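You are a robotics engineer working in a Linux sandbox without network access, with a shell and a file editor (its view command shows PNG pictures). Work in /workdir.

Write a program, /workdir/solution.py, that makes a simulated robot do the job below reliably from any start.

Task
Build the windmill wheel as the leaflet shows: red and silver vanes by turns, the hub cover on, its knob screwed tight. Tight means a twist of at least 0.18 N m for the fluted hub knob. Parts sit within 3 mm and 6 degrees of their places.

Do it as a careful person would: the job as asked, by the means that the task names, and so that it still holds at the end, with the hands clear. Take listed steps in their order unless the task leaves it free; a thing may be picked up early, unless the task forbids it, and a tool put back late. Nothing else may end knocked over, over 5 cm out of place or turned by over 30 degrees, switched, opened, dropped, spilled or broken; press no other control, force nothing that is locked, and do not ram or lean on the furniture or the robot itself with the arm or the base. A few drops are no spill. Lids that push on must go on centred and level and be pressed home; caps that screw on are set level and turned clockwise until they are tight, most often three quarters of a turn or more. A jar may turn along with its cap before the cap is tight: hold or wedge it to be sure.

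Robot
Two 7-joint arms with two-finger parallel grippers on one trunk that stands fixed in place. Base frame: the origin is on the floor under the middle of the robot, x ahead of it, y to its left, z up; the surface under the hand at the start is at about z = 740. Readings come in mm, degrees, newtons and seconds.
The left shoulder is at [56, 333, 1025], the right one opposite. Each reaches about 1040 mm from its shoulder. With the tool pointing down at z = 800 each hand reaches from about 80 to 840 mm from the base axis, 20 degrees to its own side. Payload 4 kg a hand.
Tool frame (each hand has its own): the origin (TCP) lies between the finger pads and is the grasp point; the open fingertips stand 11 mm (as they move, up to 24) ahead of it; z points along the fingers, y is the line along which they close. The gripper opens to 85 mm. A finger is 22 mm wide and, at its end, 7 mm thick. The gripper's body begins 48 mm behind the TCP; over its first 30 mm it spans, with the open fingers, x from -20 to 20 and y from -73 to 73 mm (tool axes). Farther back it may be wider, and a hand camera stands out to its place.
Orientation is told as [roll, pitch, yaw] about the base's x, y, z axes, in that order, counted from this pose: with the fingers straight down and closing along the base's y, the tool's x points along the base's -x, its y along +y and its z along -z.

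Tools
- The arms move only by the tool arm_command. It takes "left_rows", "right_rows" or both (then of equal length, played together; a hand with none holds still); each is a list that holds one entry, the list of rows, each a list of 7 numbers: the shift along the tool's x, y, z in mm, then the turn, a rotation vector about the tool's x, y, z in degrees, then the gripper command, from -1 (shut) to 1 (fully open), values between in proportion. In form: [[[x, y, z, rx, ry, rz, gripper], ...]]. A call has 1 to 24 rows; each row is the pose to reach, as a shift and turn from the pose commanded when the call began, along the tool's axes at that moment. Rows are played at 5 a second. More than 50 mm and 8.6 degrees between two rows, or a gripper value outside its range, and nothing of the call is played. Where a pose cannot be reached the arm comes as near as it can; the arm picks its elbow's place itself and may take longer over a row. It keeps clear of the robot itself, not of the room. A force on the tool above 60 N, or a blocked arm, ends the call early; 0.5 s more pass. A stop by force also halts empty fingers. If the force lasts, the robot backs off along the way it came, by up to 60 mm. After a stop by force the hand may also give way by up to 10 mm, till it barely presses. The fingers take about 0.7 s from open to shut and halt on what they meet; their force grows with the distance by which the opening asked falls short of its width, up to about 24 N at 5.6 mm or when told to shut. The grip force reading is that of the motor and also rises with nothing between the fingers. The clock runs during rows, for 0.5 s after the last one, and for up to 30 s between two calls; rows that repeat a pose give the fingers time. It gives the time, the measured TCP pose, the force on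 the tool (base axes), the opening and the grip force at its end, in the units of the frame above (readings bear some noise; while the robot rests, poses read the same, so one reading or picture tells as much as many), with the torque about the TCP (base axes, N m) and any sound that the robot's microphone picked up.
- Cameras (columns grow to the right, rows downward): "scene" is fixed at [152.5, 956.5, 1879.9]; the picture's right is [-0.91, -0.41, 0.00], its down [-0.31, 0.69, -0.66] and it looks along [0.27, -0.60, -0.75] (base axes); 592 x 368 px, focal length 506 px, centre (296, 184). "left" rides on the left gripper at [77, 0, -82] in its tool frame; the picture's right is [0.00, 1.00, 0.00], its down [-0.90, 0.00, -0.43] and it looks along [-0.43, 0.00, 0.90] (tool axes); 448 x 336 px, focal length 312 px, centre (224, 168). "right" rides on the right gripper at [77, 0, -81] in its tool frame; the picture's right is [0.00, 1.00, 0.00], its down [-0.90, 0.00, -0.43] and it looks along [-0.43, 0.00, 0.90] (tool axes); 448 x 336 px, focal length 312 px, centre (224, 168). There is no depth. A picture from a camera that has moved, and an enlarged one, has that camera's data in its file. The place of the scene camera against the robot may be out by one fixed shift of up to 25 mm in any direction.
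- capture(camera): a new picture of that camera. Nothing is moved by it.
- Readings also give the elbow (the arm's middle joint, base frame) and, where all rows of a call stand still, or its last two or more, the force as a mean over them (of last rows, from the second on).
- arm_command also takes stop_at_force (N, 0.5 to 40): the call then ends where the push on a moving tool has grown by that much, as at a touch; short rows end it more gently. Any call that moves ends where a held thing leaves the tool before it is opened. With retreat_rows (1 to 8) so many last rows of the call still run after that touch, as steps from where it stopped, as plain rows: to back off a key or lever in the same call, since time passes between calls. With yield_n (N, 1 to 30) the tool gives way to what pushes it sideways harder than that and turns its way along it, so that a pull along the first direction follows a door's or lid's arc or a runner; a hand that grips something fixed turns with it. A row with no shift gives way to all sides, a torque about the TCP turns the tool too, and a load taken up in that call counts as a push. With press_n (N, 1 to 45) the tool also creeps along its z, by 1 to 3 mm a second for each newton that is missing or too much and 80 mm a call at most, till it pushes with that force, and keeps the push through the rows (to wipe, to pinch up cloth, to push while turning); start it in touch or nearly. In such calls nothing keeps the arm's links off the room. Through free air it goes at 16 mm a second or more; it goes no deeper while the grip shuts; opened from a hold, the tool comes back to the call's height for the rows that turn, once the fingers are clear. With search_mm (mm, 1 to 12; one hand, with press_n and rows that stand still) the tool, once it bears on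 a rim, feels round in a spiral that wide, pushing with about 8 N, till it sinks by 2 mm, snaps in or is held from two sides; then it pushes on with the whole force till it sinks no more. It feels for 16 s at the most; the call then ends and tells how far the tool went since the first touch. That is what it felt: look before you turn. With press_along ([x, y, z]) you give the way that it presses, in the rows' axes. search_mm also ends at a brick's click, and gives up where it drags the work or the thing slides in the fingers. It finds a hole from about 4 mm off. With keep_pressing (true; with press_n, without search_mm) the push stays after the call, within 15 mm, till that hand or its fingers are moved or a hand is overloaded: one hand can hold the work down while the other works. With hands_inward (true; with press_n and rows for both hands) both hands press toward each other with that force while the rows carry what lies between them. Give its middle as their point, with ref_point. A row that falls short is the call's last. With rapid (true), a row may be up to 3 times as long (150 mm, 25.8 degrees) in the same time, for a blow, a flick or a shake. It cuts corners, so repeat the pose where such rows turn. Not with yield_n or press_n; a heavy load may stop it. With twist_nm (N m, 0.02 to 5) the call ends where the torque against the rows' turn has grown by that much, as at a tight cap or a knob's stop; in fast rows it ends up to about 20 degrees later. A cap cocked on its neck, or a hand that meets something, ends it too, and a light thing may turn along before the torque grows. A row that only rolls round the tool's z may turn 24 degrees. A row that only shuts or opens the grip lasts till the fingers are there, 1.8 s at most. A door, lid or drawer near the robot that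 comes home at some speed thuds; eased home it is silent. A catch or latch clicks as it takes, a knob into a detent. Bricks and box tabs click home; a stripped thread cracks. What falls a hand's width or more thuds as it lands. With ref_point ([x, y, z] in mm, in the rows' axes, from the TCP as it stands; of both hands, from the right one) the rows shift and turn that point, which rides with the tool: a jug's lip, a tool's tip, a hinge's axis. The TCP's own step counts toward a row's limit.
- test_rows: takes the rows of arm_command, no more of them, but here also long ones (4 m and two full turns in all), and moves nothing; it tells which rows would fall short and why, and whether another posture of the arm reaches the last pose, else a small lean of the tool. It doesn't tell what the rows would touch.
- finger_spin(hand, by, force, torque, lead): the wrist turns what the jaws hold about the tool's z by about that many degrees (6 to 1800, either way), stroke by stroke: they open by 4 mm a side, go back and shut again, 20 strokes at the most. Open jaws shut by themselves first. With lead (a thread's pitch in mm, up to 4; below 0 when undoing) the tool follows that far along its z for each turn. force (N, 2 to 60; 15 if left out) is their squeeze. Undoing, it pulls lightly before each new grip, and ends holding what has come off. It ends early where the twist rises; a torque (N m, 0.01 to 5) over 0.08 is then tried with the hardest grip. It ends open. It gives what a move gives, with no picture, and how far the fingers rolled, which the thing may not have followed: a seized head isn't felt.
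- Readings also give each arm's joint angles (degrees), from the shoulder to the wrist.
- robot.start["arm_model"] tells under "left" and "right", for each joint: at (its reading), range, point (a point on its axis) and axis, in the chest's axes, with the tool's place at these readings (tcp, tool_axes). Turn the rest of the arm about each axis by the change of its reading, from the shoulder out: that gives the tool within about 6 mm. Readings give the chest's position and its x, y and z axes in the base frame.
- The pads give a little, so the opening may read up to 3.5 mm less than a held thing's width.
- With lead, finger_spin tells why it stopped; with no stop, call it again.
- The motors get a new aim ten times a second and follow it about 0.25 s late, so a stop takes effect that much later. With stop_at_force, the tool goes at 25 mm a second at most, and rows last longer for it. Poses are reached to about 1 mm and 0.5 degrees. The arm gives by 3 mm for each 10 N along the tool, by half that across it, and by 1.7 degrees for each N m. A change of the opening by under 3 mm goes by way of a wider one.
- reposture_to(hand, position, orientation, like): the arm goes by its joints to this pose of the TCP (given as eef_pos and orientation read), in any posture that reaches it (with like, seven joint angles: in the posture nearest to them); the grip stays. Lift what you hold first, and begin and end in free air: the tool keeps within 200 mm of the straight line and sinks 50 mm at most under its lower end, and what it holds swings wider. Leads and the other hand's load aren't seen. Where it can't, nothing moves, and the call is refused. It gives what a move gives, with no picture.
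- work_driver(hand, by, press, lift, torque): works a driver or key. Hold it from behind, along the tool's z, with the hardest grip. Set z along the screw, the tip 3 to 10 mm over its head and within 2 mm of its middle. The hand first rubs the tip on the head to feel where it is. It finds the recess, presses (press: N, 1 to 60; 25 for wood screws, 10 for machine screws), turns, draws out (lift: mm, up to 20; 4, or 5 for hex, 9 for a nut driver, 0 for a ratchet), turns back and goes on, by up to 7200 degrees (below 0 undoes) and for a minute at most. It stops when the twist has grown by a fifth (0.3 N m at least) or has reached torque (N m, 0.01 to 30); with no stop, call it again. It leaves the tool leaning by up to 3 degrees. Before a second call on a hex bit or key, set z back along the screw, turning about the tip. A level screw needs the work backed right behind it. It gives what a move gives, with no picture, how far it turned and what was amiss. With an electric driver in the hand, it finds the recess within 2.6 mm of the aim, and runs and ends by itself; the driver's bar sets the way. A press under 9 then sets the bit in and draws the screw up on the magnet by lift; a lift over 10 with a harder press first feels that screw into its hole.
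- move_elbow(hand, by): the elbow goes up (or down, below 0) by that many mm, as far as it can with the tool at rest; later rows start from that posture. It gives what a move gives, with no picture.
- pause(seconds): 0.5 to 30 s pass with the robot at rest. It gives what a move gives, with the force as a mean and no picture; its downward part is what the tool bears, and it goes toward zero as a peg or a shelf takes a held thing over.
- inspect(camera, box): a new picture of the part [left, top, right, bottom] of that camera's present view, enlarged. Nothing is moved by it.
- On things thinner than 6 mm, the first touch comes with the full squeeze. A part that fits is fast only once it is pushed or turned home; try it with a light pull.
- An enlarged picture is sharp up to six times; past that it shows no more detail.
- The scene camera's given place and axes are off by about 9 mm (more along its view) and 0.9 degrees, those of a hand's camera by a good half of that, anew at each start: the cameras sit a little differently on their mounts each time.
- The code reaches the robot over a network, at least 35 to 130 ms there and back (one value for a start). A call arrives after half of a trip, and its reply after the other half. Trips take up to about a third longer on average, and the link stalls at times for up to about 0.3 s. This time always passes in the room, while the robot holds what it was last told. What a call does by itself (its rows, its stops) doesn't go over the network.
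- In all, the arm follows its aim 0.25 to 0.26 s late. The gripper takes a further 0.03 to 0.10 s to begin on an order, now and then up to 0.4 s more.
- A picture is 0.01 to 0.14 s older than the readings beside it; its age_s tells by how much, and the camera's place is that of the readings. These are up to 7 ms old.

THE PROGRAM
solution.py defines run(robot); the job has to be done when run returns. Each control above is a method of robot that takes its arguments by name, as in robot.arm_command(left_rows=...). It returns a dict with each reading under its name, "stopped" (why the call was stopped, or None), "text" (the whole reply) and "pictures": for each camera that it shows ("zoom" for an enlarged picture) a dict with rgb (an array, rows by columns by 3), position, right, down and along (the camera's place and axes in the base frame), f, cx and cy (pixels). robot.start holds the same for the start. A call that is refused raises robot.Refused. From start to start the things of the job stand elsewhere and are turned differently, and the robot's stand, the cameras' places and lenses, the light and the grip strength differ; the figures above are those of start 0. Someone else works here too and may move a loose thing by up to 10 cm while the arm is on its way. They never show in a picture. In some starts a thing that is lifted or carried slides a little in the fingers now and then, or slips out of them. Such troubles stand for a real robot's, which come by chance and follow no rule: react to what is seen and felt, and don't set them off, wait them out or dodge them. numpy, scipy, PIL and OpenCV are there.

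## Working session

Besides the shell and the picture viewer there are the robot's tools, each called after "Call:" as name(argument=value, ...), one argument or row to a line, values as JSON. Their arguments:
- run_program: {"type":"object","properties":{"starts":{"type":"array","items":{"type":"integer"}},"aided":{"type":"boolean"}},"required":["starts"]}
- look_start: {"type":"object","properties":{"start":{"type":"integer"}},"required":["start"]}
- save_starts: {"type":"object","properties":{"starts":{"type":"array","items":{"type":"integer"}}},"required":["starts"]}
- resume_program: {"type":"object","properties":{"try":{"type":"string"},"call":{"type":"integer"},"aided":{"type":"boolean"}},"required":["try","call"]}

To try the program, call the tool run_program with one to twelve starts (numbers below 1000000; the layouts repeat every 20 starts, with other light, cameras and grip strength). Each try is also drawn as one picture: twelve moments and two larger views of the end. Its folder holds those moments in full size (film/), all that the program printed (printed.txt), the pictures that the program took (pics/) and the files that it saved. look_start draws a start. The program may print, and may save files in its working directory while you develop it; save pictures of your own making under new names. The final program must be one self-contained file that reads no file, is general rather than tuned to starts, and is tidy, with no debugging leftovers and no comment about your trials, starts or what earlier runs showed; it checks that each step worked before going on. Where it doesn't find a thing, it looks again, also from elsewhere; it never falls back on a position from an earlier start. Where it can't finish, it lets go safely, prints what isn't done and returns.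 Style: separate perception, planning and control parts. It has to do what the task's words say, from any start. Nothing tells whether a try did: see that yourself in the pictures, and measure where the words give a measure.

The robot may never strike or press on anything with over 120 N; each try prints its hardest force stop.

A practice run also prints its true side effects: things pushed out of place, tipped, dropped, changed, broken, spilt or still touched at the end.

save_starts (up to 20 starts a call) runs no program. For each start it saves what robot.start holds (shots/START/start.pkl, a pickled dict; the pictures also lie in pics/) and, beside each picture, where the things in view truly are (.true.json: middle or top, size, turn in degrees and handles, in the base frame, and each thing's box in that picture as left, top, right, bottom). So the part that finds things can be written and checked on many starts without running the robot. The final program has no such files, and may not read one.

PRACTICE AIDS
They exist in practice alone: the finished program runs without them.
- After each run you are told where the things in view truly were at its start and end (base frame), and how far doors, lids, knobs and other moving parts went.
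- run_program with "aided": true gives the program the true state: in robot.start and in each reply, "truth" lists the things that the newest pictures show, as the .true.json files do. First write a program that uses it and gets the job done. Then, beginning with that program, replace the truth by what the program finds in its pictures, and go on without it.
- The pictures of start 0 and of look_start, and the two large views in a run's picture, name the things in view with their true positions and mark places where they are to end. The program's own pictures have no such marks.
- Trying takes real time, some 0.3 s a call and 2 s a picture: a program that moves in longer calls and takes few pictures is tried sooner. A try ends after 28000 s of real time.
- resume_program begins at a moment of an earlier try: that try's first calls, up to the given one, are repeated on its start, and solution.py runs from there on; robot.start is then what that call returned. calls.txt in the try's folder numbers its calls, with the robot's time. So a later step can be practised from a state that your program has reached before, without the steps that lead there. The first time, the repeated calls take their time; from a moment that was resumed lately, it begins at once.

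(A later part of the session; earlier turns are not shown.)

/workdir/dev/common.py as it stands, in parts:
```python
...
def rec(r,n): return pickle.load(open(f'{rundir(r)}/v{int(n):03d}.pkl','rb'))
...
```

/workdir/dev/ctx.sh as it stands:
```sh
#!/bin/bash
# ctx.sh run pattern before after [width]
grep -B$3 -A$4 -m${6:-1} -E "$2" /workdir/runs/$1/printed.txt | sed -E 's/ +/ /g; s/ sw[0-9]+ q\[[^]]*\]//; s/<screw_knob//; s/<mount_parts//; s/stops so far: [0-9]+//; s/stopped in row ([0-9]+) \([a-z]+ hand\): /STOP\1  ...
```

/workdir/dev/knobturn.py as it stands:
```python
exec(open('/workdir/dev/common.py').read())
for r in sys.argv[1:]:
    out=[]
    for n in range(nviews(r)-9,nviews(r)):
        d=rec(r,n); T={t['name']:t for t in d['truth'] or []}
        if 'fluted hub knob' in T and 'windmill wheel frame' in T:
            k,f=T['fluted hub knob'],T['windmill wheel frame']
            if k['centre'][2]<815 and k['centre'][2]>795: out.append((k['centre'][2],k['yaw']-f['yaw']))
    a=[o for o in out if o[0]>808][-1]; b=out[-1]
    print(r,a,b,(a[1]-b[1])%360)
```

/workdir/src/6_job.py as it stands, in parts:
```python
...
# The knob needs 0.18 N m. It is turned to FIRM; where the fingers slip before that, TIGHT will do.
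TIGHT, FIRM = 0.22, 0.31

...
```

```bash
cd /workdir; ls runs | tail -12; for s in 20 24 30 33 34 35 36 37 38 39; do echo "== $s"; grep -nE "Setback|Error|Trace|heard" runs/019_start$s/printed.txt | cut -c1-110 | head -16; grep -E "TWIST|WEIGHT" runs/019_start$s/printed.txt | awk '{printf "%s ", $2}'; echo; done; python dev/knobturn.py 19.24 19.30 19.34 19.36 19.37 19.38 19.39
```

```text
016_start9
017_start8
019_start20
019_start24
019_start30
019_start33
019_start34
019_start35
019_start36
019_start37
019_start38
019_start39
== 20
280:Setback: the red vane cannot be brought over its seat
354:Setback: a silver vane does not sit right
459:Setback: a silver vane does not sit right
479:Setback: the red vane first has to lie elsewhere
484:Setback: no silver vane can be gripped
490:Setback: no silver vane can be gripped
495:Setback: no silver vane can be gripped
500:Setback: no silver vane can be gripped
505:Setback: no silver vane can be gripped
510:Setback: no silver vane can be gripped
515:Setback: no silver vane can be gripped
0.3 0.27 0.05 0.12 0.13 0.19 -0.03 0.12 0.29 0.18 0.39 
== 24
0.17 0.07 0.07 0.15 0.34 0.11 0.38 0.06 0.43 0.49 0.324 
== 30
242:Setback: the red vane does not lie where it was seen before
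0.13 0.29 0.26 0.18 0.27 0.08 0.15 0.3 0.42 0.09 0.337 
== 33
356:Setback: the red vane does not lie where it was seen before
482:Setback: the red vane does not lie where it was seen before
536:Setback: a red vane is not to be found
580:Setback: a red vane is not to be found
623:Setback: a red vane is not to be found
665:Setback: a red vane is not to be found
709:Setback: a red vane is not to be found
750:Setback: the red vane does not lie where it was seen before
807:Setback: a red vane is not to be found
851:Setback: a red vane is not to be found
895:Setback: a red vane is not to be found
-0.0 0.07 0.11 0.39 0.13 0.2 0.03 
== 34
0.13 0.16 -0.01 0.02 0.05 -0.06 0.08 0.03 0.44 0.12 0.317 
== 35
114:Setback: the left hand fell short of its aim
174:Setback: the silver vane does not lie where it was seen before
224:Setback: the left hand fell short of its aim
244:Setback: the left hand fell short of its aim
266:Setback: the left hand fell short of its aim
269:Setback: the left hand fell short of its aim
272:Setback: the left hand fell short of its aim
275:Setback: the left hand fell short of its aim
278:Setback: the left hand fell short of its aim
281:Setback: the left hand fell short of its aim
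284:Setback: the left hand fell short of its aim
287:Setback: the left hand fell short of its aim
0.27 0.39 0.25 0.18 0.33 0.02 
== 36
0.2 0.29 0.09 0.16 0.14 0.17 0.15 0.07 0.42 0.38 0.327 
== 37
0.03 0.07 0.27 0.24 0.06 0.28 0.19 0.2 0.5 0.52 0.312 
== 38
0.4 0.21 0.15 -0.05 0.28 0.27 -0.12 0.22 0.37 0.42 0.317 
== 39
0.09 0.22 0.2 0.34 0.38 -0.09 0.05 0.28 0.33 0.27 0.334 
19.24 (811.0, -132.0) (804.0, 192.0) 36.0
19.30 (811.0, 0.0) (804.0, -28.0) 28.0
19.34 (811.0, 136.0) (804.0, 105.0) 31.0
19.36 (811.0, 225.0) (804.0, 197.0) 28.0
19.37 (811.0, 92.0) (804.0, 62.0) 30.0
19.38 (811.0, 0.0) (804.0, -46.0) 46.0
19.39 (811.0, -45.0) (804.0, -76.0) 31.0
```

```bash
cd /workdir; sed -i 's/TIGHT, FIRM = 0.22, 0.31/TIGHT, FIRM = 0.24, 0.36/' src/6_job.py; dev/ctx.sh 019_start20 "cannot be brought" 42 76 175 | grep -v "travel<park"
```

```text
 FIT track_part 0.92/113 red vane [ 457.8 -308.6 744.1] yaw 0.1 tilt 1.2 ERR [0.5 0.3 1. ] dyaw 0.1 true tilt 0
[152] 289s r move<reach_for n4 [ 455.5 -308.9 812.1] f0 l1 w46.0 F[-0.5 -0.2 0.3] T0.03
[153] view 38 right reach_for
 FIT track_part 0.92/113 red vane [ 457.9 -308.6 744.1] yaw 0.1 tilt 1.4 ERR [0.6 0.3 1.1] dyaw 0.1 true tilt 0
[154] 290s r move<take n2 [ 456. -309.1 804.6] f0 l1 w29.9 F[ 0.2 -0.5 -0.1] T0.03
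[155] 292s r feel_toward<take n8 [ 455.2 -309. 780.2] f0 l1 w29.9 F[-0.3 -0.6 0.5] T-0.02
[156] 294s r set_opening<take n1 [ 455.2 -309. 780.4] f0 l1 w13.9 F[ 0. -0.1 -0.5] T-0.04
[157] 296s r move<rise<take n7 [ 454.6 -309.1 850.7] f0 l1 w13.9 F[ 0.3 -0.5 0.6] T0.02
[158] 298s r weigh_load<take n6 [ 454.4 -309.1 850.3] f0 l1 w13.9 F[ 0. -0.9 -1.3] T0.01
 WEIGHT -0.03 red vane
[159] 300s r travel<send<line_up n11 [606.9 47.4 848.1] f51 l0 w13.9 F[-0.6 -0.9 0.1] T0.0
[160] view 39 right line_up<insert
 FIT measure_load 0.87/58 red vane [608.3 48. 812.5] yaw 51.1 tilt 0.4 ERR [-0.1 0.3 1.5] dyaw 0.1 true tilt 1
 WHEEL True [577.1 12.8 740. ] yaw 6.3 tilt 0.0 ERR [ 0.1 -0.2 0.4] dyaw 0.3 true tilt 0 (0.85, 100)
 HOME [604.48 47.84 783.56]
[161] 302s r move<insert n2 [605.5 47.8 848.1] f51 l0 w13.9 F[ 0. -0.1 0.6] T-0.04
[162] 305s r feel_toward<insert n12 [604.6 47.9 797.6] f52 l1 w13.9 F[ 1.3 0.4 -0.7] T0.01
[163] 307s r feel_toward<insert n9 [604.5 47.6 784.3] f52 l1 w13.9 F[-1.1 -0.3 0. ] T-0.04 STOP7 FORCE
[164] 308s r set_opening<let_go<insert n1 [604.5 47.7 784.1] f52 l0 w20.2 F[-0.8 0.1 -0.9] T0.04
[165] 310s r move<rise<insert n7 [604.8 48.2 852.7] f52 l0 w20.2 F[-0.2 0.3 -0.8] T0.04
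[166] 311s r travel<send<view_from n2 [625.1 69.5 837.6] f52 l0 w85.2 F[ 0. -0.3 -0.7] T0.01
[167] view 40 right view_from<close_view
 WHEEL True [577.3 13. 740. ] yaw 6.2 tilt 0.0 ERR [ 0.3 -0. 0.4] dyaw 0.2 true tilt 0 (0.83, 185)
 FIT <genexpr> 0.91/107 red vane [605.9 48.8 748.1] yaw 51.6 tilt 0.5 ERR [0. 0.2 0.6] dyaw 0.6 true tilt 0
 FIT <genexpr> 0.91/107 red vane [606. 48.8 747.9] yaw 51.6 tilt 0.8 ERR [0.1 0.2 0.6] dyaw 0.6 true tilt 0
[169] 318s l travel<send<view_from n10 [650.5 298.6 839.8] f-0 l2 w85.1 F[ 0. 0.7 -0.4] T-0.01
[170] view 41 left reach_for
 FIT track_part 0.91/113 red vane [620.2 337.1 743. ] yaw -0.2 tilt 2.1 ERR [-0.2 1.6 0.2] dyaw -0.2 true tilt 0
[171] 320s l move<reach_for n4 [618.5 335.2 811.9] f-0 l2 w46.1 F[0.4 0.2 0. ] T-0.02
[172] view 42 left reach_for
 FIT track_part 0.91/113 red vane [620.2 337. 743.1] yaw -0.1 tilt 2.0 ERR [-0.2 1.6 0.2] dyaw -0.1 true tilt 0
[173] 321s l move<take n2 [618.3 335.7 803.1] f-0 l2 w30.5 F[ 0.1 0.2 -0.2] T0.04
[174] 323s l feel_toward<take n7 [618.7 335.7 779.6] f-0 l2 w30.5 F[ 0.4 0.4 -0.4] T0.01
[175] 325s l set_opening<take n1 [618.6 335.7 779.5] f-0 l2 w14.1 F[-0.1 0. 0.4] T0.03
[176] 327s l move<rise<take n7 [618.4 336.8 849. ] f-0 l2 w14.1 F[ 0.1 -0.3 -0.5] T0.02
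[177] 329s l weigh_load<take n6 [618.4 336.8 849.1] f-0 l2 w14.1 F[-0.4 0.4 0.4] T-0.05
 WEIGHT 0.12 red vane
[178] 331s l travel<send<line_up n10 [613.6 -15.4 849.4] f-39 l0 w14.1 F[0.2 1.2 0.1] T0.0
[179] view 43 left line_up<insert
 FIT measure_load 0.87/69 red vane [609.1 -9.7 808.6] yaw -38.2 tilt 26.3 ERR [0.2 1.5 1.1] dyaw -0.2 true tilt 26
 WHEEL True [577.8 9.2 740. ] yaw 3.4 tilt 0.0 ERR [-0.2 1.2 0.4] dyaw 0.4 true tilt 0 (0.76, 94)
Setback: the red vane cannot be brought over its seat
[180] 333s l move<rise<lay_down n5 [613.4 -15.7 891.1] f-38 l0 w14.1 F[ 0.4 -0.3 0.1] T-0.02
[181] 336s l travel<send<lay_down n8 [ 669. -142.3 852.3] f-0 l26 w14.1 F[-0.6 0. -0.6] T0.02
[182] 340s l feel_toward<set_down<lay_down n17 [ 668.9 -141.1 779.8] f-0 l26 w14.1 F[ 0. -0.6 0.3] T0.01 STOP17 FORCE
[183] 341s l set_opening<let_go<set_down n1 [ 668.9 -141. 779.8] f-0 l26 w19.2 F[0.6 0. 0.5] T0.03
[184] 343s l move<rise<free_hands n6 [ 669.9 -141.2 839.3] f-0 l26 w19.2 F[ 0.3 -0.7 0. ] T-0.03
[186] 352s r travel<send<view_from n14 [ 710.3 -172.8 839.6] f-0 l0 w85.2 F[-0.7 0.4 0.6] T-0.01
[187] view 44 right reach_for
 FIT track_part 0.92/113 red vane [ 682.1 -141.3 740.1] yaw -0.3 tilt 1.4 ERR [-0.3 0.2 1.1] dyaw -0.3 true tilt 0
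[188] 353s r move<reach_for n4 [ 679.5 -142.1 809.1] f-0 l1 w46.4 F[ 0.5 -0.4 -0.3] T-0.02
[189] view 45 right reach_for
 FIT track_part 0.92/113 red vane [ 682.1 -141.4 740. ] yaw -0.3 tilt 1.4 ERR [-0.3 0.2 1. ] dyaw -0.3 true tilt 0
[190] 354s r move<take n2 [ 679.9 -142.1 803.1] f-0 l1 w30.3 F[0.2 0.5 0.3] T-0.01
[191] 356s r feel_toward<take n7 [ 680.3 -142.5 778.1] f-0 l1 w30.3 F[-0.3 0.1 -0.3] T-0.02
[192] 358s r set_opening<take n1 [ 680.7 -142.1 778.6] f-0 l1 w14.1 F[-0.4 -0.6 1.9] T0.03
[193] 360s r move<rise<take n8 [ 680.4 -142.6 852.4] f-0 l1 w14.1 F[ 0.1 -0.1 -0.1] T0.02
[194] 362s r weigh_load<take n6 [ 680.3 -142.4 852.1] f-0 l1 w14.1 F[-0.1 0.6 -0.2] T-0.01
 WEIGHT 0.29 red vane
[195] 364s r travel<send<line_up n7 [610.9 -21.3 853. ] f-42 l0 w14.1 F[ 0.2 0.9 -0.8] T-0.06
[196] view 46 right line_up<insert
 FIT measure_load 0.87/57 red vane [611.7 -22.1 814.8] yaw -41.3 tilt 0.4 ERR [ 0.7 -0.1 0.9] dyaw -0.3 true tilt 1
 WHEEL True [578. 7.3 740. ] yaw 3.3 tilt 0.0 ERR [ 0. -0.7 0.4] dyaw 0.3 true tilt 0 (0.82, 108)
 HOME [611.36 -22.54 786.22]
[197] 365s r move<insert n2 [612.2 -23.5 852.9] f-42 l1 w14.1 F[-0.1 0. 0.2] T-0.01
[198] 368s r feel_toward<insert n12 [610.9 -22.2 819.1] f-42 l0 w14.1 F[ 0.6 -0.7 0.6] T-0.01 STOP9 FORCE
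[199] 369s r move<rise<send n4 [611.4 -22.5 850.9] f-42 l0 w14.1 F[-0.1 0.2 0. ] T-0.01
[200] 370s r travel<send<line_up n2 [611.3 -22.4 851.1] f-42 l0 w14.1 F[-0.3 1.3 0.2] T0.03
[201] view 47 right line_up<insert
 FIT measure_load 0.88/58 red vane [612.1 -23. 812.7] yaw -41.8 tilt 0.4 ERR [ 0.8 -0.3 0.8] dyaw 0.2 true tilt 1
 WHEEL True [577.9 7.5 740. ] yaw 3.4 tilt 0.0 ERR [-0.1 -0.5 0.4] dyaw 0.4 true tilt 0 (0.82, 72)
 HOME [611.26 -22.56 786.37]
[202] 371s r move<insert n2 [611.2 -22.3 851.3] f-42 l1 w14.1 F[-0.1 -0.9 -0.1] T0.02
[203] 374s r feel_toward<insert n12 [611.6 -21.5 799.6] f-42 l1 w14.1 F[ 0.3 -0.5 -0.1] T0.02
[204] 376s r feel_toward<insert n9 [612.3 -22.5 793.2] f-42 l1 w14.1 F[ 0.1 -0.4 -0.6] T0.02 STOP5 FORCE
[205] 383s r press<wiggle_in<insert n10 [611.8 -27.3 787.4] f-42 l2 w14.1 F[-0.3 0. 0.8] T-0.02 the right tool went since the first touch: [-0.1, -4.8, -5.4] STOP10 it sank an
[206] 384s r set_opening<let_go<insert n1 [611.8 -27.3 787.3] f-42 l2 w19.9 F[-0.1 0.1 -0.2] T-0.01
[207] 386s r move<rise<insert n7 [612.5 -27.3 852.4] f-42 l2 w19.9 F[ 0.2 0.8 -0.4] T0.02
[208] 387s r travel<send<view_from n2 [631.6 -41.9 840.4] f-41 l2 w85.2 F[-0.2 -0.4 0.5] T0.0
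[209] view 48 right view_from<close_view
 WHEEL True [580. 2.5 740. ] yaw 3.6 tilt 0.0 ERR [ 0. -0.5 0.4] dyaw 0.6 true tilt 0 (0.63, 179)
 FIT <genexpr> 0.85/107 red vane [612.8 -28.5 748.6] yaw -41.0 tilt 1.5 ERR [-0.3 -0.1 -2.1] dyaw 1.0 true tilt 6
 FIT <genexpr> 0.94/102 red vane [614.3 -28.1 748.9] yaw -41.7 tilt 5.2 ERR [-0.1 -0.3 -0. ] dyaw 0.3 true tilt 6
[211] 395s l travel<send<view_from n15 [564.8 35.2 993.3] f-90 l26 w85.4 F[ 0.1 -0.4 0. ] T-0.02
[212] view 49 left view_from<overhead_views<wheel_views
 WHEEL True [580.4 4.6 740. ] yaw 3.4 tilt 0.0 ERR [0.4 1.6 0.4] dyaw 0.4 true tilt 0 (0.7, 244)
 FIT <genexpr> 0.09/113 silver vane [629.5 3.8 748. ] yaw 1.1 tilt 0.0 ERR [-0.6 55.7 3.2] dyaw 46.1 true tilt 162
 FIT <genexpr> 0.09/101 silver vane [628.4 4.1 747.5] yaw 3.9 tilt 6.4 ERR [-1.1 57. -0. ] dyaw 48.9 true tilt 162
 FIT <genexpr> 0.89/88 red vane [610.6 39. 748. ] yaw 49.2 tilt 0.2 ERR [0.2 2.2 0.1] dyaw 0.2 true tilt 0
 FIT <genexpr> 0.88/88 red vane [610.2 38.8 749.3] yaw 49.2 tilt 0.8 ERR [0. 2.1 0.9] dyaw 0.2 true tilt 0
 FIT <genexpr> 0.82/102 silver vane [577.5 50.3 747.7] yaw 94.5 tilt 0.5 ERR [ 0.1 2.2 -0.5] dyaw 0.5 true tilt 0
 FIT <genexpr> 0.86/98 silver vane [577.3 50.8 745.5] yaw 94.5 tilt 1.0 ERR [ 0.1 2.7 -2.7] dyaw 0.5 true tilt 0
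 FIT <genexpr> 0.89/102 red vane [546. 35.2 747.9] yaw 138.5 tilt 0.3 ERR [ 0.1 1.3 -0.1] dyaw 0.5 true tilt 0
 FIT <genexpr> 0.89/102 red vane [546. 35.1 748.4] yaw 138.5 tilt 0.7 ERR [0. 1.3 0.1] dyaw 0.5 true tilt 0
 FIT <genexpr> 0.87/113 silver vane [534.4 1.7 747.8] yaw -177.3 tilt 0.5 ERR [ 0.5 1.7 -0.3] dyaw -0.3 true tilt 0
 FIT <genexpr> 0.91/99 silver vane [534.1 1.2 745.8] yaw -177.4 tilt 2.1 ERR [ 0.3 1.6 -1.6] dyaw -0.4 true tilt 0
 FIT <genexpr> 0.89/102 red vane [549.9 -29.5 748. ] yaw -131.9 tilt 0.2 ERR [0.6 1.8 0. ] dyaw 0.1 true tilt 0
 FIT <genexpr> 0.89/102 red vane [549.9 -29.3 749.2] yaw -131.8 tilt 0.8 ERR [0.6 1.9 0.7] dyaw 0.2 true tilt 0
 FIT <genexpr> 0.87/102 silver vane [582.9 -40.5 747.8] yaw -86.4 tilt 0.5 ERR [ 0.6 2.5 -0.4] dyaw 0.6 true tilt 0
 FIT <genexpr> 0.88/102 silver vane [583. -40.6 747.7] yaw -86.4 tilt 0.9 ERR [ 0.7 2.4 -0.8] dyaw 0.6 true tilt 0
 FIT <genexpr> 0.84/102 red vane [615.3 -27.8 748.3] yaw -41.6 tilt 0.7 ERR [ 2. 0.1 -3.1] dyaw 0.4 true tilt 6
 FIT <genexpr> 0.92/102 red vane [615. -25.7 750. ] yaw -41.9 tilt 5.4 ERR [0.5 1.7 0.3] dyaw 0.1 true tilt 6
[213] 397s l travel<send<view_from n3 [563.8 109.8 994.3] f-90 l26 w85.4 F[-0.4 0.6 0.2] T0.0
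[214] view 50 left view_from<overhead_views<wheel_views
 WHEEL True [580. 4.4 740. ] yaw 3.4 tilt 0.0 ERR [0. 1.4 0.4] dyaw 0.4 true tilt 0 (0.71, 213)
 FIT <genexpr> 0.12/102 silver vane [629.4 0.3 748. ] yaw 0.2 tilt 0.0 ERR [-0.7 51.5 3.2] dyaw 45.2 true tilt 162
 FIT <genexpr> 0.14/103 silver vane [627. -2.4 748.8] yaw 1.1 tilt 7.0 ERR [-2. 49.8 -1.2] dyaw 46.1 true tilt 162
[216] 405s r travel<send<view_from n15 [ 565. -101.4 994.4] f90 l25 w85.2 F[-0.1 -0.7 -0.5] T0.01
[217] view 51 right view_from<overhead_views<wheel_views
 WHEEL True [580.4 2.6 740. ] yaw 3.4 tilt 0.0 ERR [ 0.4 -0.4 0.4] dyaw 0.4 true tilt 0 (0.76, 253)
 FIT <genexpr> 0.17/102 silver vane [628.5 12.5 748. ] yaw 7.8 tilt 0.1 ERR [-2. 69.5 3.2] dyaw 52.8 true tilt 162
 FIT <genexpr> 0.17/102 silver vane [628. 12.9 748.4] yaw 7.9 tilt 2.1 ERR [-2.2 69.7 2.4] dyaw 52.9 true tilt 162
Setback: a silver vane does not sit right
[219] 413s l travel<send<view_from n16 [ 624.6 36.8 1010.4] f-90 l25 w85.4 F[ 1.2 0.5 -0.3] T0.01
```

```bash
cd /workdir; cat dev/show.py; python - <<'E'
exec(open('/workdir/dev/common.py').read())
for n in (40,43,44,46,47,48):
    d=rec('19.20',n); print(n,[(t['name'][:3],t['centre'],t['yaw'],t['tilt'],t['foot_top_z']) for t in d['truth'] if 'vane' in t['name'] and t['tilt']>3])
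E
python dev/show.py 19.20:40,43,46,49 -r
```

```text
# show.py run:view ... [-t] draws believed things (or truth with -t); -r raw
exec(open('/workdir/dev/common.py').read())
ims=[];A=[a for a in sys.argv[1:] if a[0]!='-'];k=1 if '-s' in sys.argv else 2
for a in A:
    r,ns=a.split(':')
    for n in ns.split(','):
        v,sc=load(r,n)
        th=[] if '-r' in sys.argv else true_things(v.truth) if '-t' in sys.argv else sc.things()+v.carried+[v.fingers]
        ims.append(draw(v,th,k=k,text=f"{r}:{n} {v.d['side']} {v.d['where']}"))
sheet(ims,min(len(ims),4//k))
40 []
43 [('sil', [656.0, -43.0, 759.0], -29.0, 158, [724.0, 794.0]), ('red', [644.0, -39.0, 799.0], -38.0, 26, [763.0, 835.0])]
44 [('sil', [656.0, -43.0, 759.0], -29.0, 158, [724.0, 794.0])]
46 [('sil', [656.0, -43.0, 759.0], -29.0, 158, [724.0, 794.0])]
47 [('sil', [667.0, -45.0, 758.0], -39.0, 159, [724.0, 792.0])]
48 [('sil', [674.0, -51.0, 757.0], -45.0, 162, [725.0, 789.0]), ('red', [646.0, -57.0, 764.0], -42.0, 6, [746.0, 783.0])]
```

View /workdir/v/a.png

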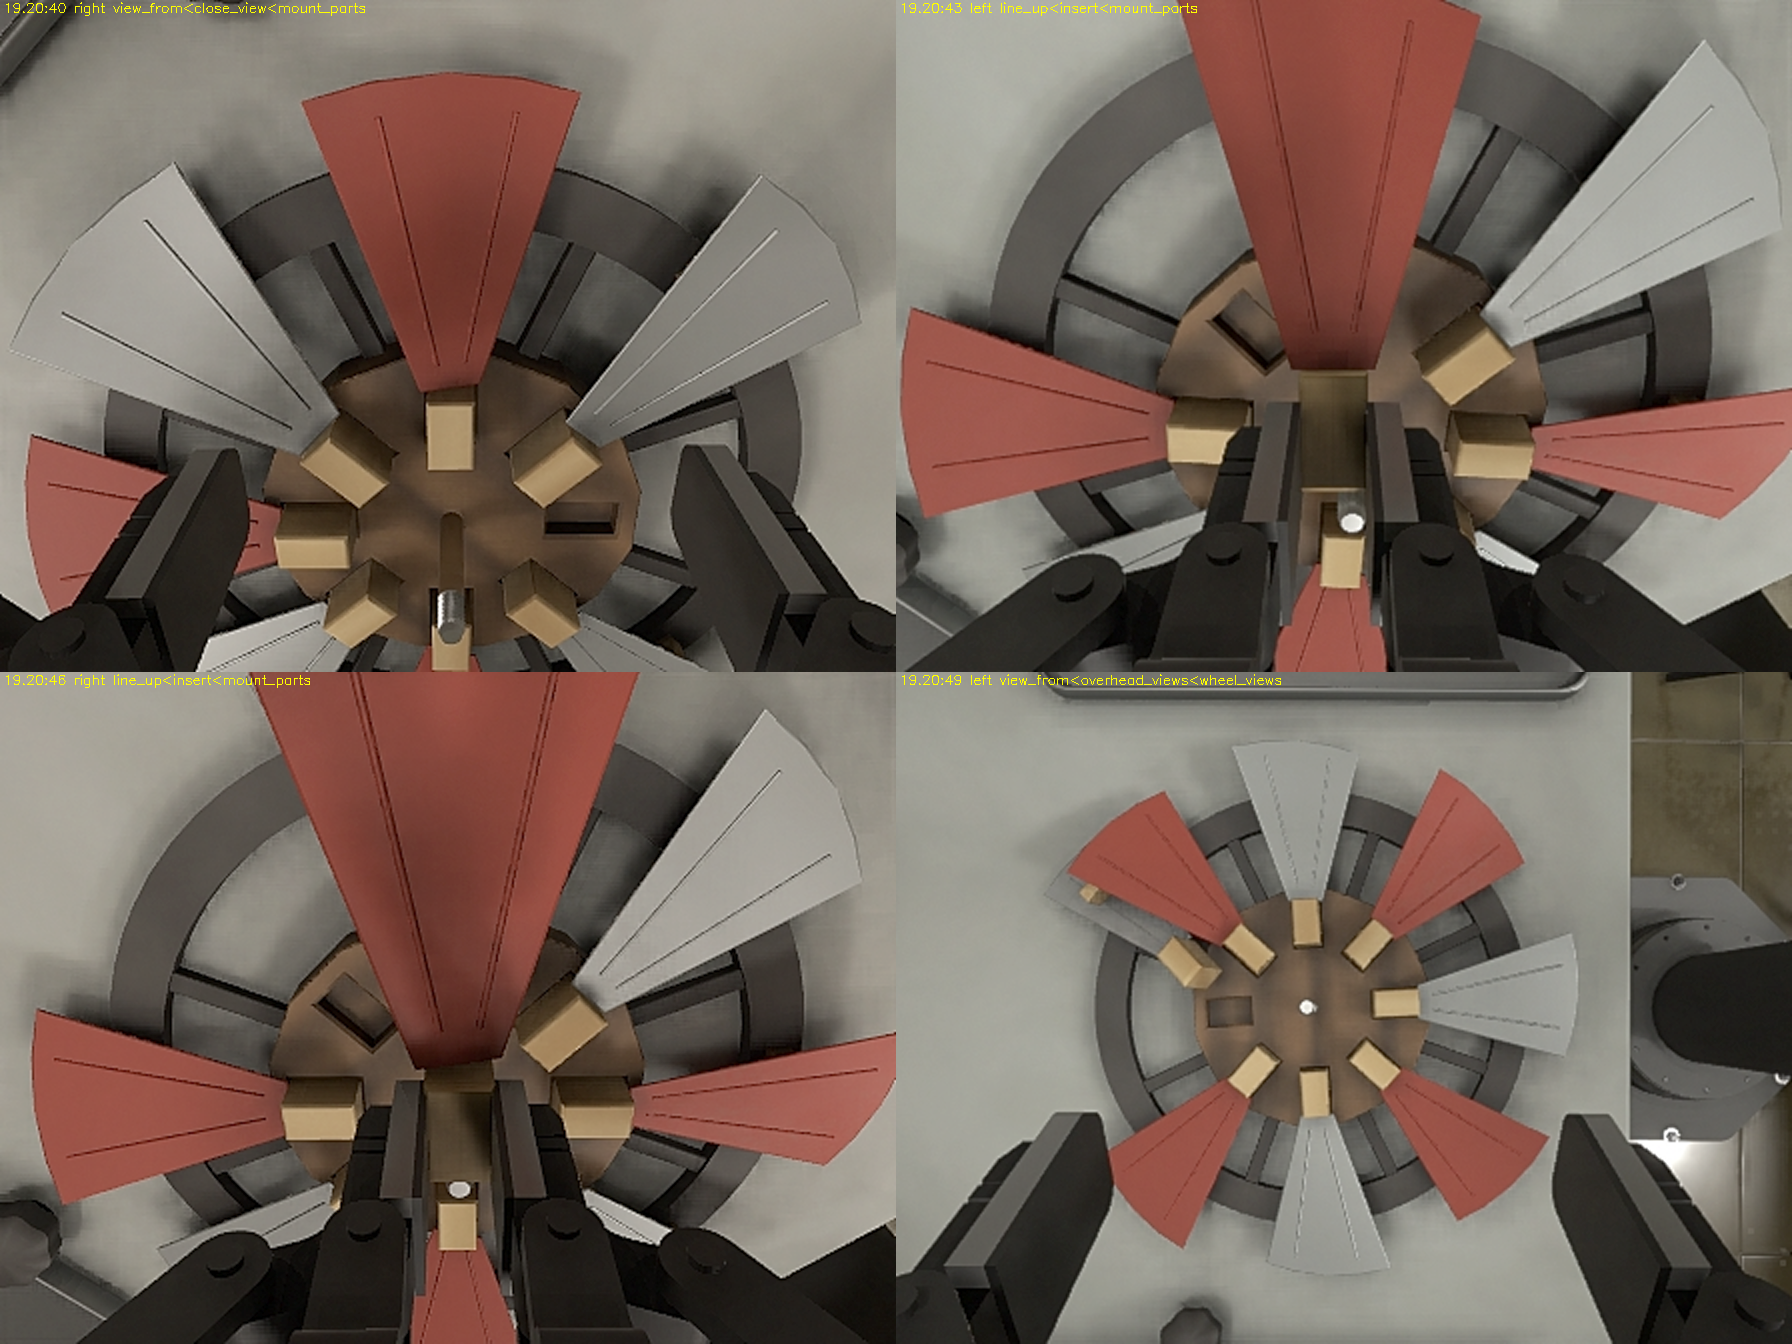

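```bash
cd /workdir; grep -E "SEEN|FIT|Setback|view (9|1[0-3]) " runs/019_start33/printed.txt | sed -E 's/ +/ /g' | cut -c1-150 | head -48
```

```text
[25] view 9 right view_from<set_up_camera
[27] view 10 right view_from<overhead_views<survey
 SEEN 0.83/90 hub cover [ 770.7 -450.7 743.3] yaw -6.6 tilt 1.0 ERR [ 0.9 0.2 -0.7] dyaw 0.0 true tilt 0
 SEEN 0.90/113 red vane [ 562. -437.7 739.9] yaw -19.1 tilt 1.6 ERR [-0.6 0.6 -4.1] dyaw -0.1 true tilt 0
 SEEN 0.90/113 red vane [ 586. -347.9 739.3] yaw -5.9 tilt 6.9 ERR [ 0. 1.2 -2.9] dyaw -0.9 true tilt 0
 SEEN 0.77/118 silver vane [ 671.1 -554.7 738.9] yaw -109.6 tilt 3.0 ERR [-0. -1.4 -4.3] dyaw -0.6 true tilt 5
[29] view 11 right view_from<overhead_views<survey
[32] view 12 left view_from<overhead_views<survey
 SEEN 0.87/53 knob [830.2 188. 741.7] yaw -11.9 tilt 6.8 ERR [-2.4 1.3 -2.3] dyaw 0.1 true tilt 0
 SEEN 0.89/113 red vane [628.8 221.2 740.9] yaw -77.5 tilt 2.9 ERR [-1.3 1.3 -2.6] dyaw 0.5 true tilt 0
 SEEN 0.90/118 silver vane [557.3 274.1 735.4] yaw 64.7 tilt 2.3 ERR [-3. 3.2 -6.7] dyaw -0.3 true tilt 0
 SEEN 0.78/68 silver vane [725.2 252.8 744.1] yaw 6.4 tilt 9.9 ERR [ 72.8 -149.7 8.4] dyaw -77.6 true tilt 4
[34] view 13 left view_from<overhead_views<survey
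 SEEN 0.82/36 red vane [722.7 251.2 744. ] yaw 8.6 tilt 2.0 ERR [-1.5 1.7 -1.3] dyaw -0.4 true tilt 0
 SEEN 0.89/85 silver vane [558.7 270.8 744.2] yaw 65.6 tilt 2.7 ERR [-1.7 1.1 -1.4] dyaw 0.6 true tilt 0
 SEEN 0.83/118 silver vane [688.2 362.7 737.4] yaw 84.9 tilt 4.3 ERR [-1.9 1.2 -7.7] dyaw 0.9 true tilt 4
 SEEN 0.76/82 silver vane [791.4 382.4 746.4] yaw 89.6 tilt 4.6 ERR [-3.2 1.1 5. ] dyaw 0.6 true tilt 4
 FIT track_part 0.86/113 silver vane [722.5 250.9 742.9] yaw 8.6 tilt 2.8 ERR [ 71.5 -149. 2.6] dyaw -75.4 true tilt 4
 FIT track_part 0.84/113 silver vane [722.5 250.7 743.4] yaw 8.9 tilt 2.9 ERR [ 71.6 -149.1 2.7] dyaw -75.1 true tilt 4
 FIT measure_load 0.75/60 silver vane [590.6 -99.4 812.3] yaw 173.2 tilt 1.4 ERR [ -32.3 -404.1 67.5] dyaw 108.2 true tilt 0
 FIT <genexpr> 0.82/107 silver vane [ 585.4 -102.8 747.9] yaw 171.3 tilt 0.1 ERR [ -37. -406.2 4.3] dyaw 106.3 true tilt 0
 FIT <genexpr> 0.82/107 silver vane [ 585.3 -102.9 747.9] yaw 171.3 tilt 0.5 ERR [ -37. -406.2 4.4] dyaw 106.3 true tilt 0
 FIT track_part 0.83/113 silver vane [ 672.7 -552.2 743.5] yaw -109.1 tilt 4.3 ERR [ 1.6 0.5 -2.1] dyaw -0.1 true tilt 5
 FIT track_part 0.79/113 silver vane [ 672.4 -552.4 743.8] yaw -109.3 tilt 3.5 ERR [ 1.2 0.5 -1. ] dyaw -0.3 true tilt 5
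 FIT measure_load 0.87/58 silver vane [ 625.4 -156.8 814.8] yaw -98.1 tilt 0.0 ERR [ 0.2 -1.2 1. ] dyaw -0.1 true tilt 1
 FIT <genexpr> 0.88/107 silver vane [ 625.8 -152. 747.3] yaw -98.1 tilt 0.3 ERR [ 0.6 0.6 -0.5] dyaw -0.1 true tilt 0
 FIT <genexpr> 0.89/107 silver vane [ 626.1 -152.2 747. ] yaw -98.3 tilt 1.5 ERR [ 0.6 0.5 -0.4] dyaw -0.3 true tilt 0
 FIT track_part 0.90/113 silver vane [558.6 270. 743. ] yaw 65.4 tilt 0.8 ERR [-2. -0.1 -1. ] dyaw 0.4 true tilt 0
 FIT track_part 0.87/78 silver vane [558.3 270.5 743. ] yaw 65.1 tilt 2.6 ERR [-1.7 0.1 -0.7] dyaw 0.1 true tilt 0
 FIT measure_load 0.72/59 silver vane [636.6 -63.1 812. ] yaw 82.2 tilt 0.6 ERR [-1.4 -0.7 -1.3] dyaw 0.2 true tilt 1
 FIT <genexpr> 0.83/107 silver vane [635.1 -61.7 747.2] yaw 82.1 tilt 0.3 ERR [-1.7 -0.2 -0.7] dyaw 0.1 true tilt 0
 FIT <genexpr> 0.84/107 silver vane [635.1 -62.2 746.7] yaw 82.3 tilt 0.6 ERR [-1.9 -0.6 -1.5] dyaw 0.3 true tilt 0
 FIT track_part 0.90/113 silver vane [687.7 361.1 743. ] yaw 84.8 tilt 4.2 ERR [-2.3 -0.4 -2.1] dyaw 0.8 true tilt 4
 FIT track_part 0.84/113 silver vane [687.7 361.5 743.4] yaw 84.6 tilt 3.7 ERR [-2.2 -0.1 -1.2] dyaw 0.6 true tilt 4
 FIT measure_load 0.83/64 silver vane [ 673.8 -112.5 813.9] yaw -7.5 tilt 1.7 ERR [-1. 0.7 0.3] dyaw -0.5 true tilt 1
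 FIT <genexpr> 0.89/107 silver vane [ 674.3 -112.8 747.4] yaw -7.7 tilt 1.0 ERR [-2.1 1.2 -1.1] dyaw 0.3 true tilt 0
 FIT <genexpr> 0.90/107 silver vane [ 674.2 -112.8 747.8] yaw -7.7 tilt 1.6 ERR [-2. 1.2 -1.2] dyaw 0.3 true tilt 0
 SEEN 0.85/65 red vane [629.9 222.6 753.5] yaw -75.9 tilt 7.6 ERR [ 2. 4.8 14.5] dyaw 2.1 true tilt 0
 SEEN 0.78/35 red vane [ 586.2 -349.6 744.5] yaw -4.4 tilt 6.8 ERR [ 1.3 0.7 -1.3] dyaw 0.6 true tilt 0
 SEEN 0.73/97 red vane [ 564.1 -438.9 743.7] yaw -19.5 tilt 2.9 ERR [ 0.9 -0.1 2.1] dyaw -0.5 true tilt 0
 SEEN 0.86/76 red vane [ 562.2 -438.7 749.6] yaw -18.1 tilt 5.1 ERR [0.7 0.1 1.9] dyaw 0.9 true tilt 0
 SEEN 0.93/98 red vane [ 563.2 -437.4 744.2] yaw -19.3 tilt 0.9 ERR [0.5 0.9 0.3] dyaw -0.3 true tilt 0
 SEEN 0.92/101 red vane [ 564.2 -436.7 749. ] yaw -19.7 tilt 4.2 ERR [1.4 0.6 4.5] dyaw -0.7 true tilt 0
 SEEN 0.95/88 red vane [ 562.9 -438.6 743.1] yaw -19.4 tilt 0.4 ERR [ 0.4 -0.1 -1. ] dyaw -0.4 true tilt 0
 SEEN 0.89/47 red vane [ 586.6 -350.7 742.5] yaw -5.2 tilt 1.7 ERR [ 1.3 -0. -1.3] dyaw -0.2 true tilt 0
 SEEN 0.81/35 red vane [587.8 -97.1 744.6] yaw 171.9 tilt 0.0 ERR [ 2.4 3.1 -3.2] dyaw 0.9 true tilt 0
 SEEN 0.92/98 red vane [ 562.4 -437.1 746.5] yaw -19.5 tilt 1.0 ERR [-0.1 1.2 1.9] dyaw -0.5 true tilt 0
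 SEEN 0.91/100 red vane [ 586.9 -102.8 752.7] yaw 170.7 tilt 0.9 ERR [ 1.4 -1.7 4.3] dyaw -0.3 true tilt 0
```

```bash
cd /workdir; sed -n '100,122p;160,178p;205,270p' runs/019_start35/printed.txt | grep -v "WHEEL True\|WEIGHT\|weigh_load" | sed -E 's/ +/ /g; s/ F\[[^]]*\] T[-.0-9]+//; s/<mount_parts//; s/stopped in row ([0-9]+) \([a-z]+ hand\): /STOP\1 /; s/the force on the tool changed.*/FORCE/; s/, approached as far as the arm can//' | cut -c1-165
```

```text
[58] 124s l travel<send<view_from n3 [494.5 528.2 839.5] f-176 l2 w85.3 sw10 q[ 141 -38 162 96 14 50 -168]
[59] view 17 left view_from<close_view<reach_for
 FIT track_part 0.90/113 silver vane [524.7 494.3 742.3] yaw -176.0 tilt 1.6 ERR [ 1. -1.1 -2.4] dyaw 0.0 true tilt 3
[60] 126s l move<reach_for n4 [526.6 493.7 810. ] f-176 l1 w46.4 sw9 q[ 150 -41 166 96 15 45 -175]
[61] view 18 left reach_for
 FIT track_part 0.89/113 silver vane [524.8 494.4 742.9] yaw -176.0 tilt 1.6 ERR [ 1. -1. -2.] dyaw -0.0 true tilt 3
[62] 127s l move<take n2 [526.5 494.2 802.2] f-176 l2 w30.4 sw8 q[ 150 -42 166 96 16 43 -176]
[63] 129s l feel_toward<take n7 [526.8 494.1 778.6] f-176 l2 w30.4 sw8 q[ 151 -44 168 97 15 40 -176]
[64] 130s l set_opening<take n1 [526.8 494.2 778.8] f-176 l2 w13.8 sw8 q[ 151 -44 168 97 15 40 -176]
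[65] 132s l move<rise<take n7 [526.9 493.9 848.1] f-176 l2 w13.8 sw8 q[ 150 -38 165 94 14 50 -174]
[67] 139s l travel<send<line_up n23 [543.7 210.4 849.3] f12 l1 w13.8 sw45 q[158 -52 120 94 50 65 -65]
[68] 143s l travel<send<line_up n15 [552.7 49. 848.4] f-83 l0 w13.8 sw82 q[175 -76 90 78 76 93 9] left hand out of reach: row 14 (row 14: joint 1 at its end (1 is at
Setback: the left hand fell short of its aim
[69] move_elbow {'hand': 'left', 'by': 200} None ['left hand out of reach: row 1']
[70] 145s l travel<send<lay_down n17 [554.7 49.2 848.5] f-81 l0 w13.8 sw77 q[175 -72 95 77 72 89 9] left hand out of reach: row 1 (row 1: joint 1 at its end (1 is at
[71] 148s l feel_toward<set_down<free_hands n17 [555.9 49. 790.7] f-81 l0 w13.8 sw76 q[175 -77 99 80 75 84 8] STOP14 FORCE
[72] 149s l set_opening<let_go<set_down n1 [555.9 49. 790.7] f-81 l0 w20.0 sw76 q[175 -77 99 80 75 84 8]
[73] 151s l move<rise<free_hands n5 [555. 47.7 836.9] f-81 l0 w20.0 sw77 q[175 -74 96 78 73 88 8]
[74] move_elbow {'hand': 'left', 'by': 200} None ['left hand out of reach: row 1']
[75] 155s l travel<send<view_from n14 [ 479.6 523.4 1014.1] f-90 l25 w85.2 sw94 q[108 -70 73 74 48 105 74]
[76] view 19 left view_from<overhead_views<look_for
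[103] 227s r move<rise<insert n7 [510.5 80.3 852.1] f-178 l1 w19.6 sw29 q[ 28 55 -34 63 29 70 122]
[104] 228s r travel<send<view_from n2 [478.1 79.3 839.4] f-179 l1 w85.0 sw29 q[ 28 53 -34 70 29 66 118]
[105] view 27 right view_from<close_view
 FIT <genexpr> 0.81/107 silver vane [507.9 80.6 748.2] yaw -178.6 tilt 0.5 ERR [-0.1 0.6 0.1] dyaw -0.6 true tilt 0
 FIT <genexpr> 0.81/107 silver vane [507.9 80.2 748.4] yaw -178.8 tilt 1.6 ERR [-0.1 0.6 0.3] dyaw -0.8 true tilt 0
[106] 235s r travel<park<send n23 [ 414.4 -412.5 939. ] f35 l0 w85.0 sw2 q[-14 15 0 111 0 54 48]
[107] 237s r travel<park<send n6 [ 399.9 -519.1 961.1] f0 l0 w85.0 sw2 q[-22 16 10 104 -3 60 33]
[108] 240s l travel<send<view_from n8 [507.1 330.3 844.6] f2 l8 w85.2 sw24 q[157 -40 141 101 38 56 -36]
[109] view 28 left view_from<close_view<reach_for
 FIT track_part 0.89/113 silver vane [473.3 374.8 742.7] yaw 2.6 tilt 2.4 ERR [-0.6 0.3 -1.8] dyaw 0.6 true tilt 0
[110] 242s l move<reach_for n5 [473.5 371.7 810.4] f3 l2 w45.9 sw24 q[146 -40 140 111 40 44 -33]
[111] view 29 left reach_for
 FIT track_part 0.01/71 silver vane [473.4 374.8 742.7] yaw 2.6 tilt 2.5 ERR [-14.6 -49.7 -1.8] dyaw 5.6 true tilt 0
Setback: the silver vane does not lie where it was seen before
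[112] 244s l move<rise<free_hands n4 [473.4 372.8 835.9] f3 l2 w45.9 sw24 q[144 -37 138 110 37 48 -30]
[113] 248s l travel<send<view_from n15 [ 518.4 411. 1013. ] f-90 l26 w85.4 sw68 q[115 -56 91 80 32 86 73]
[114] view 30 left view_from<overhead_views<look_for
 SEEN 0.90/113 silver vane [488.1 429.5 738.1] yaw -2.4 tilt 4.4 ERR [ 0.2 0.7 -6.8] dyaw 0.6 true tilt 0
 FIT <genexpr> 0.88/107 silver vane [598.7 82.5 747.3] yaw 2.1 tilt 0.8 ERR [-0.3 -1. -1.1] dyaw 0.1 true tilt 0
 FIT <genexpr> 0.88/107 silver vane [598.6 82.2 747.3] yaw 2.2 tilt 1.4 ERR [-0.3 -1. -1.6] dyaw 0.2 true tilt 0
[135] move_elbow {'hand': 'left', 'by': 200} None ['left hand out of reach: row 1']
[136] 286s l travel<send<view_from n22 [712.9 611.8 844.7] f151 l13 w85.1 sw43 q[ 135 -65 131 52 41 66 -142]
[137] view 35 left view_from<close_view<reach_for
 FIT track_part 0.87/113 silver vane [737. 562.6 737.9] yaw 150.8 tilt 1.7 ERR [ 0.7 -1.7 -2.3] dyaw -0.2 true tilt 0
[138] 288s l move<reach_for n5 [734.4 564.5 806.4] f151 l11 w46.1 sw45 q[ 142 -72 131 42 39 72 -142]
[139] view 36 left reach_for
 FIT track_part 0.78/113 silver vane [736.6 563.2 738.4] yaw 150.7 tilt 1.9 ERR [ 0.5 -1.1 -1.3] dyaw -0.3 true tilt 0
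[140] 290s l move<take n2 [734.9 565.5 803.4] f151 l10 w30.4 sw45 q[ 142 -72 131 41 39 73 -141]
[141] 292s l feel_toward<take n7 [734.8 566. 779.6] f151 l10 w30.4 sw45 q[ 142 -74 131 42 40 71 -141]
[142] 293s l set_opening<take n1 [735. 565.9 779.7] f151 l10 w13.9 sw44 q[ 142 -74 131 42 40 71 -142]
[143] 295s l move<rise<take n8 [735.6 565.9 854.1] f151 l10 w13.9 sw47 q[ 143 -70 129 36 39 80 -140]
[145] move_elbow {'hand': 'left', 'by': 200} None ['left hand out of reach: row 1']
[146] 304s l travel<send<line_up n23 [609.6 192.7 855.4] f-15 l5 w13.9 sw43 q[168 -56 125 78 51 72 -34]
[147] 306s l travel<send<line_up n11 [576.4 98.8 854.2] f-58 l8 w13.9 sw81 q[175 -75 92 74 78 100 -10] left hand out of reach: row 7 (row 7: joint 1 at its end (1 is
Setback: the left hand fell short of its aim
[148] move_elbow {'hand': 'left', 'by': 200} None ['left hand out of reach: row 1']
[149] 312s l travel<send<lay_down n18 [482.2 301.8 855.5] f60 l10 w13.9 sw70 q[ 133 -65 95 103 56 76 -110]
[150] 316s l feel_toward<set_down<lay_down n17 [482.2 301.8 786.4] f60 l10 w13.9 sw69 q[ 134 -70 101 107 64 70 -114] STOP16 FORCE
[151] 317s l set_opening<let_go<set_down n1 [482.2 301.7 786.4] f60 l10 w19.9 sw69 q[ 134 -70 101 107 64 70 -114]
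[152] 319s l move<rise<free_hands n6 [482.2 302.3 838.3] f60 l10 w19.9 sw68 q[ 133 -66 97 105 58 74 -111]
[153] move_elbow {'hand': 'left', 'by': 200} None ['left hand out of reach: row 1']
[154] 323s l travel<send<view_from n3 [525.9 305.9 837.7] f60 l0 w85.1 sw14 q[164 -37 157 100 19 47 -76]
[155] view 37 left view_from<close_view<reach_for
 FIT track_part 0.88/113 silver vane [481. 298.6 742.3] yaw 60.3 tilt 1.2 ERR [-1. -1.3 -2.2] dyaw 0.3 true tilt 0
[156] 325s l move<reach_for n4 [481.1 296.6 809.9] f60 l1 w46.2 sw19 q[159 -39 148 109 29 42 -89]
[157] view 38 left reach_for
 FIT track_part 0.83/113 silver vane [481. 299. 742.5] yaw 60.0 tilt 2.5 ERR [-0.6 -1.2 -1.5] dyaw -0.0 true tilt 0
[158] 326s l move<take n2 [482.4 297.4 803.1] f60 l3 w30.3 sw19 q[160 -40 148 108 31 44 -90]
[159] 328s l feel_toward<take n7 [481.3 296.4 780.1] f60 l3 w30.3 sw25 q[158 -45 143 109 39 43 -98]
[160] 330s l set_opening<take n1 [481.1 296.4 780.1] f60 l2 w14.1 sw24 q[158 -44 144 109 40 42 -98]
[161] 332s l move<rise<take n7 [481.7 296.6 852. ] f60 l3 w14.1 sw26 q[153 -38 136 106 33 53 -93]
[163] 338s l travel<send<line_up n22 [552.5 49. 851.3] f-81 l0 w14.1 sw79 q[175 -74 92 78 74 91 8] left hand out of reach: row 21 (row 21: joint 1 at its end (1 is a
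Setback: the left hand fell short of its aim
[164] move_elbow {'hand': 'left', 'by': 200} None ['left hand out of reach: row 1']
[165] 340s l travel<send<lay_down n16 [553.4 49.3 851.1] f-80 l0 w14.1 sw77 q[175 -73 94 78 72 89 8] left hand out of reach: row 1 (row 1: joint 1 at its end (1 is a
[166] 344s l feel_toward<set_down<free_hands n17 [553.7 48.9 791.6] f-80 l0 w14.1 sw77 q[175 -77 98 80 76 84 6] STOP15 FORCE
[167] 345s l set_opening<let_go<set_down n1 [553.4 49.8 791.7] f-80 l0 w19.7 sw76 q[175 -77 98 80 76 84 6]
[168] 346s l move<rise<free_hands n5 [553. 50.2 837. ] f-80 l0 w19.7 sw76 q[175 -73 96 79 73 88 7]
[169] move_elbow {'hand': 'left', 'by': 200} None ['left hand out of reach: row 1']
[170] 350s l travel<send<view_from n11 [ 505.9 371.8 1012.2] f-90 l26 w85.3 sw97 q[120 -71 67 86 50 97 51]
[171] view 39 left view_from<overhead_views<look_for
[172] move_elbow {'hand': 'left', 'by': 200} None []
[173] 360s l travel<send<view_from n10 [470.2 354.9 933.1] f-30 l25 w85.3 sw13 q[118 -16 130 124 -12 27 55]
[174] view 40 left view_from<overhead_views<look_for
[175] 363s l travel<park<send n7 [399.4 518.3 960.2] f0 l0 w85.3 sw8 q[124 -18 149 105 10 60 22]
[176] 366s r travel<send<view_from n7 [ 449.4 -317.5 1013.6] f-0 l26 w85.0 sw1 q[ -2 -2 -4 122 1 35 -2]
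[177] view 41 right view_from<overhead_views<look_for
[178] 374s r travel<send<view_from n6 [ 626.7 -318.5 1015.7] f0 l26 w85.0 sw3 q[-1 20 -3 93 3 41 -3]
[179] view 42 right view_from<overhead_views<look_for
[180] 380s r travel<send<view_from n8 [ 450.5 -120.2 1014.6] f0 l26 w85.0 sw2 q[ 34 8 -6 111 24 44 -54]
[181] view 43 right view_from<overhead_views<look_for
 SEEN 0.88/104 silver vane [553.7 45.9 754.7] yaw -79.3 tilt 4.9 ERR [-0.5 1.1 0.6] dyaw -0.3 true tilt 6
[182] 384s r travel<park<send n12 [ 400.7 -518.5 956.6] f-0 l0 w85.0 sw5 q[-15 17 18 105 -6 60 36]
[183] 388s l travel<send<view_from n15 [516.4 61.8 853. ] f-73 l4 w85.3 sw77 q[175 -72 94 82 70 93 -3] left hand out of reach: row 13 (row 13: joint 1 at its end (1 
Setback: the left hand fell short of its aim
[184] move_elbow {'hand': 'left', 'by': 200} None ['left hand out of reach: row 1']
[185] 390s l travel<send<view_from n3 [517.3 62. 853.3] f-73 l4 w85.3 sw76 q[175 -71 95 82 69 92 -3] left hand out of reach: row 1 (row 1: joint 1 at its end (1 is a
Setback: the left hand fell short of its aim
[186] move_elbow {'hand': 'left', 'by': 200} None ['left hand out of reach: row 1']
```

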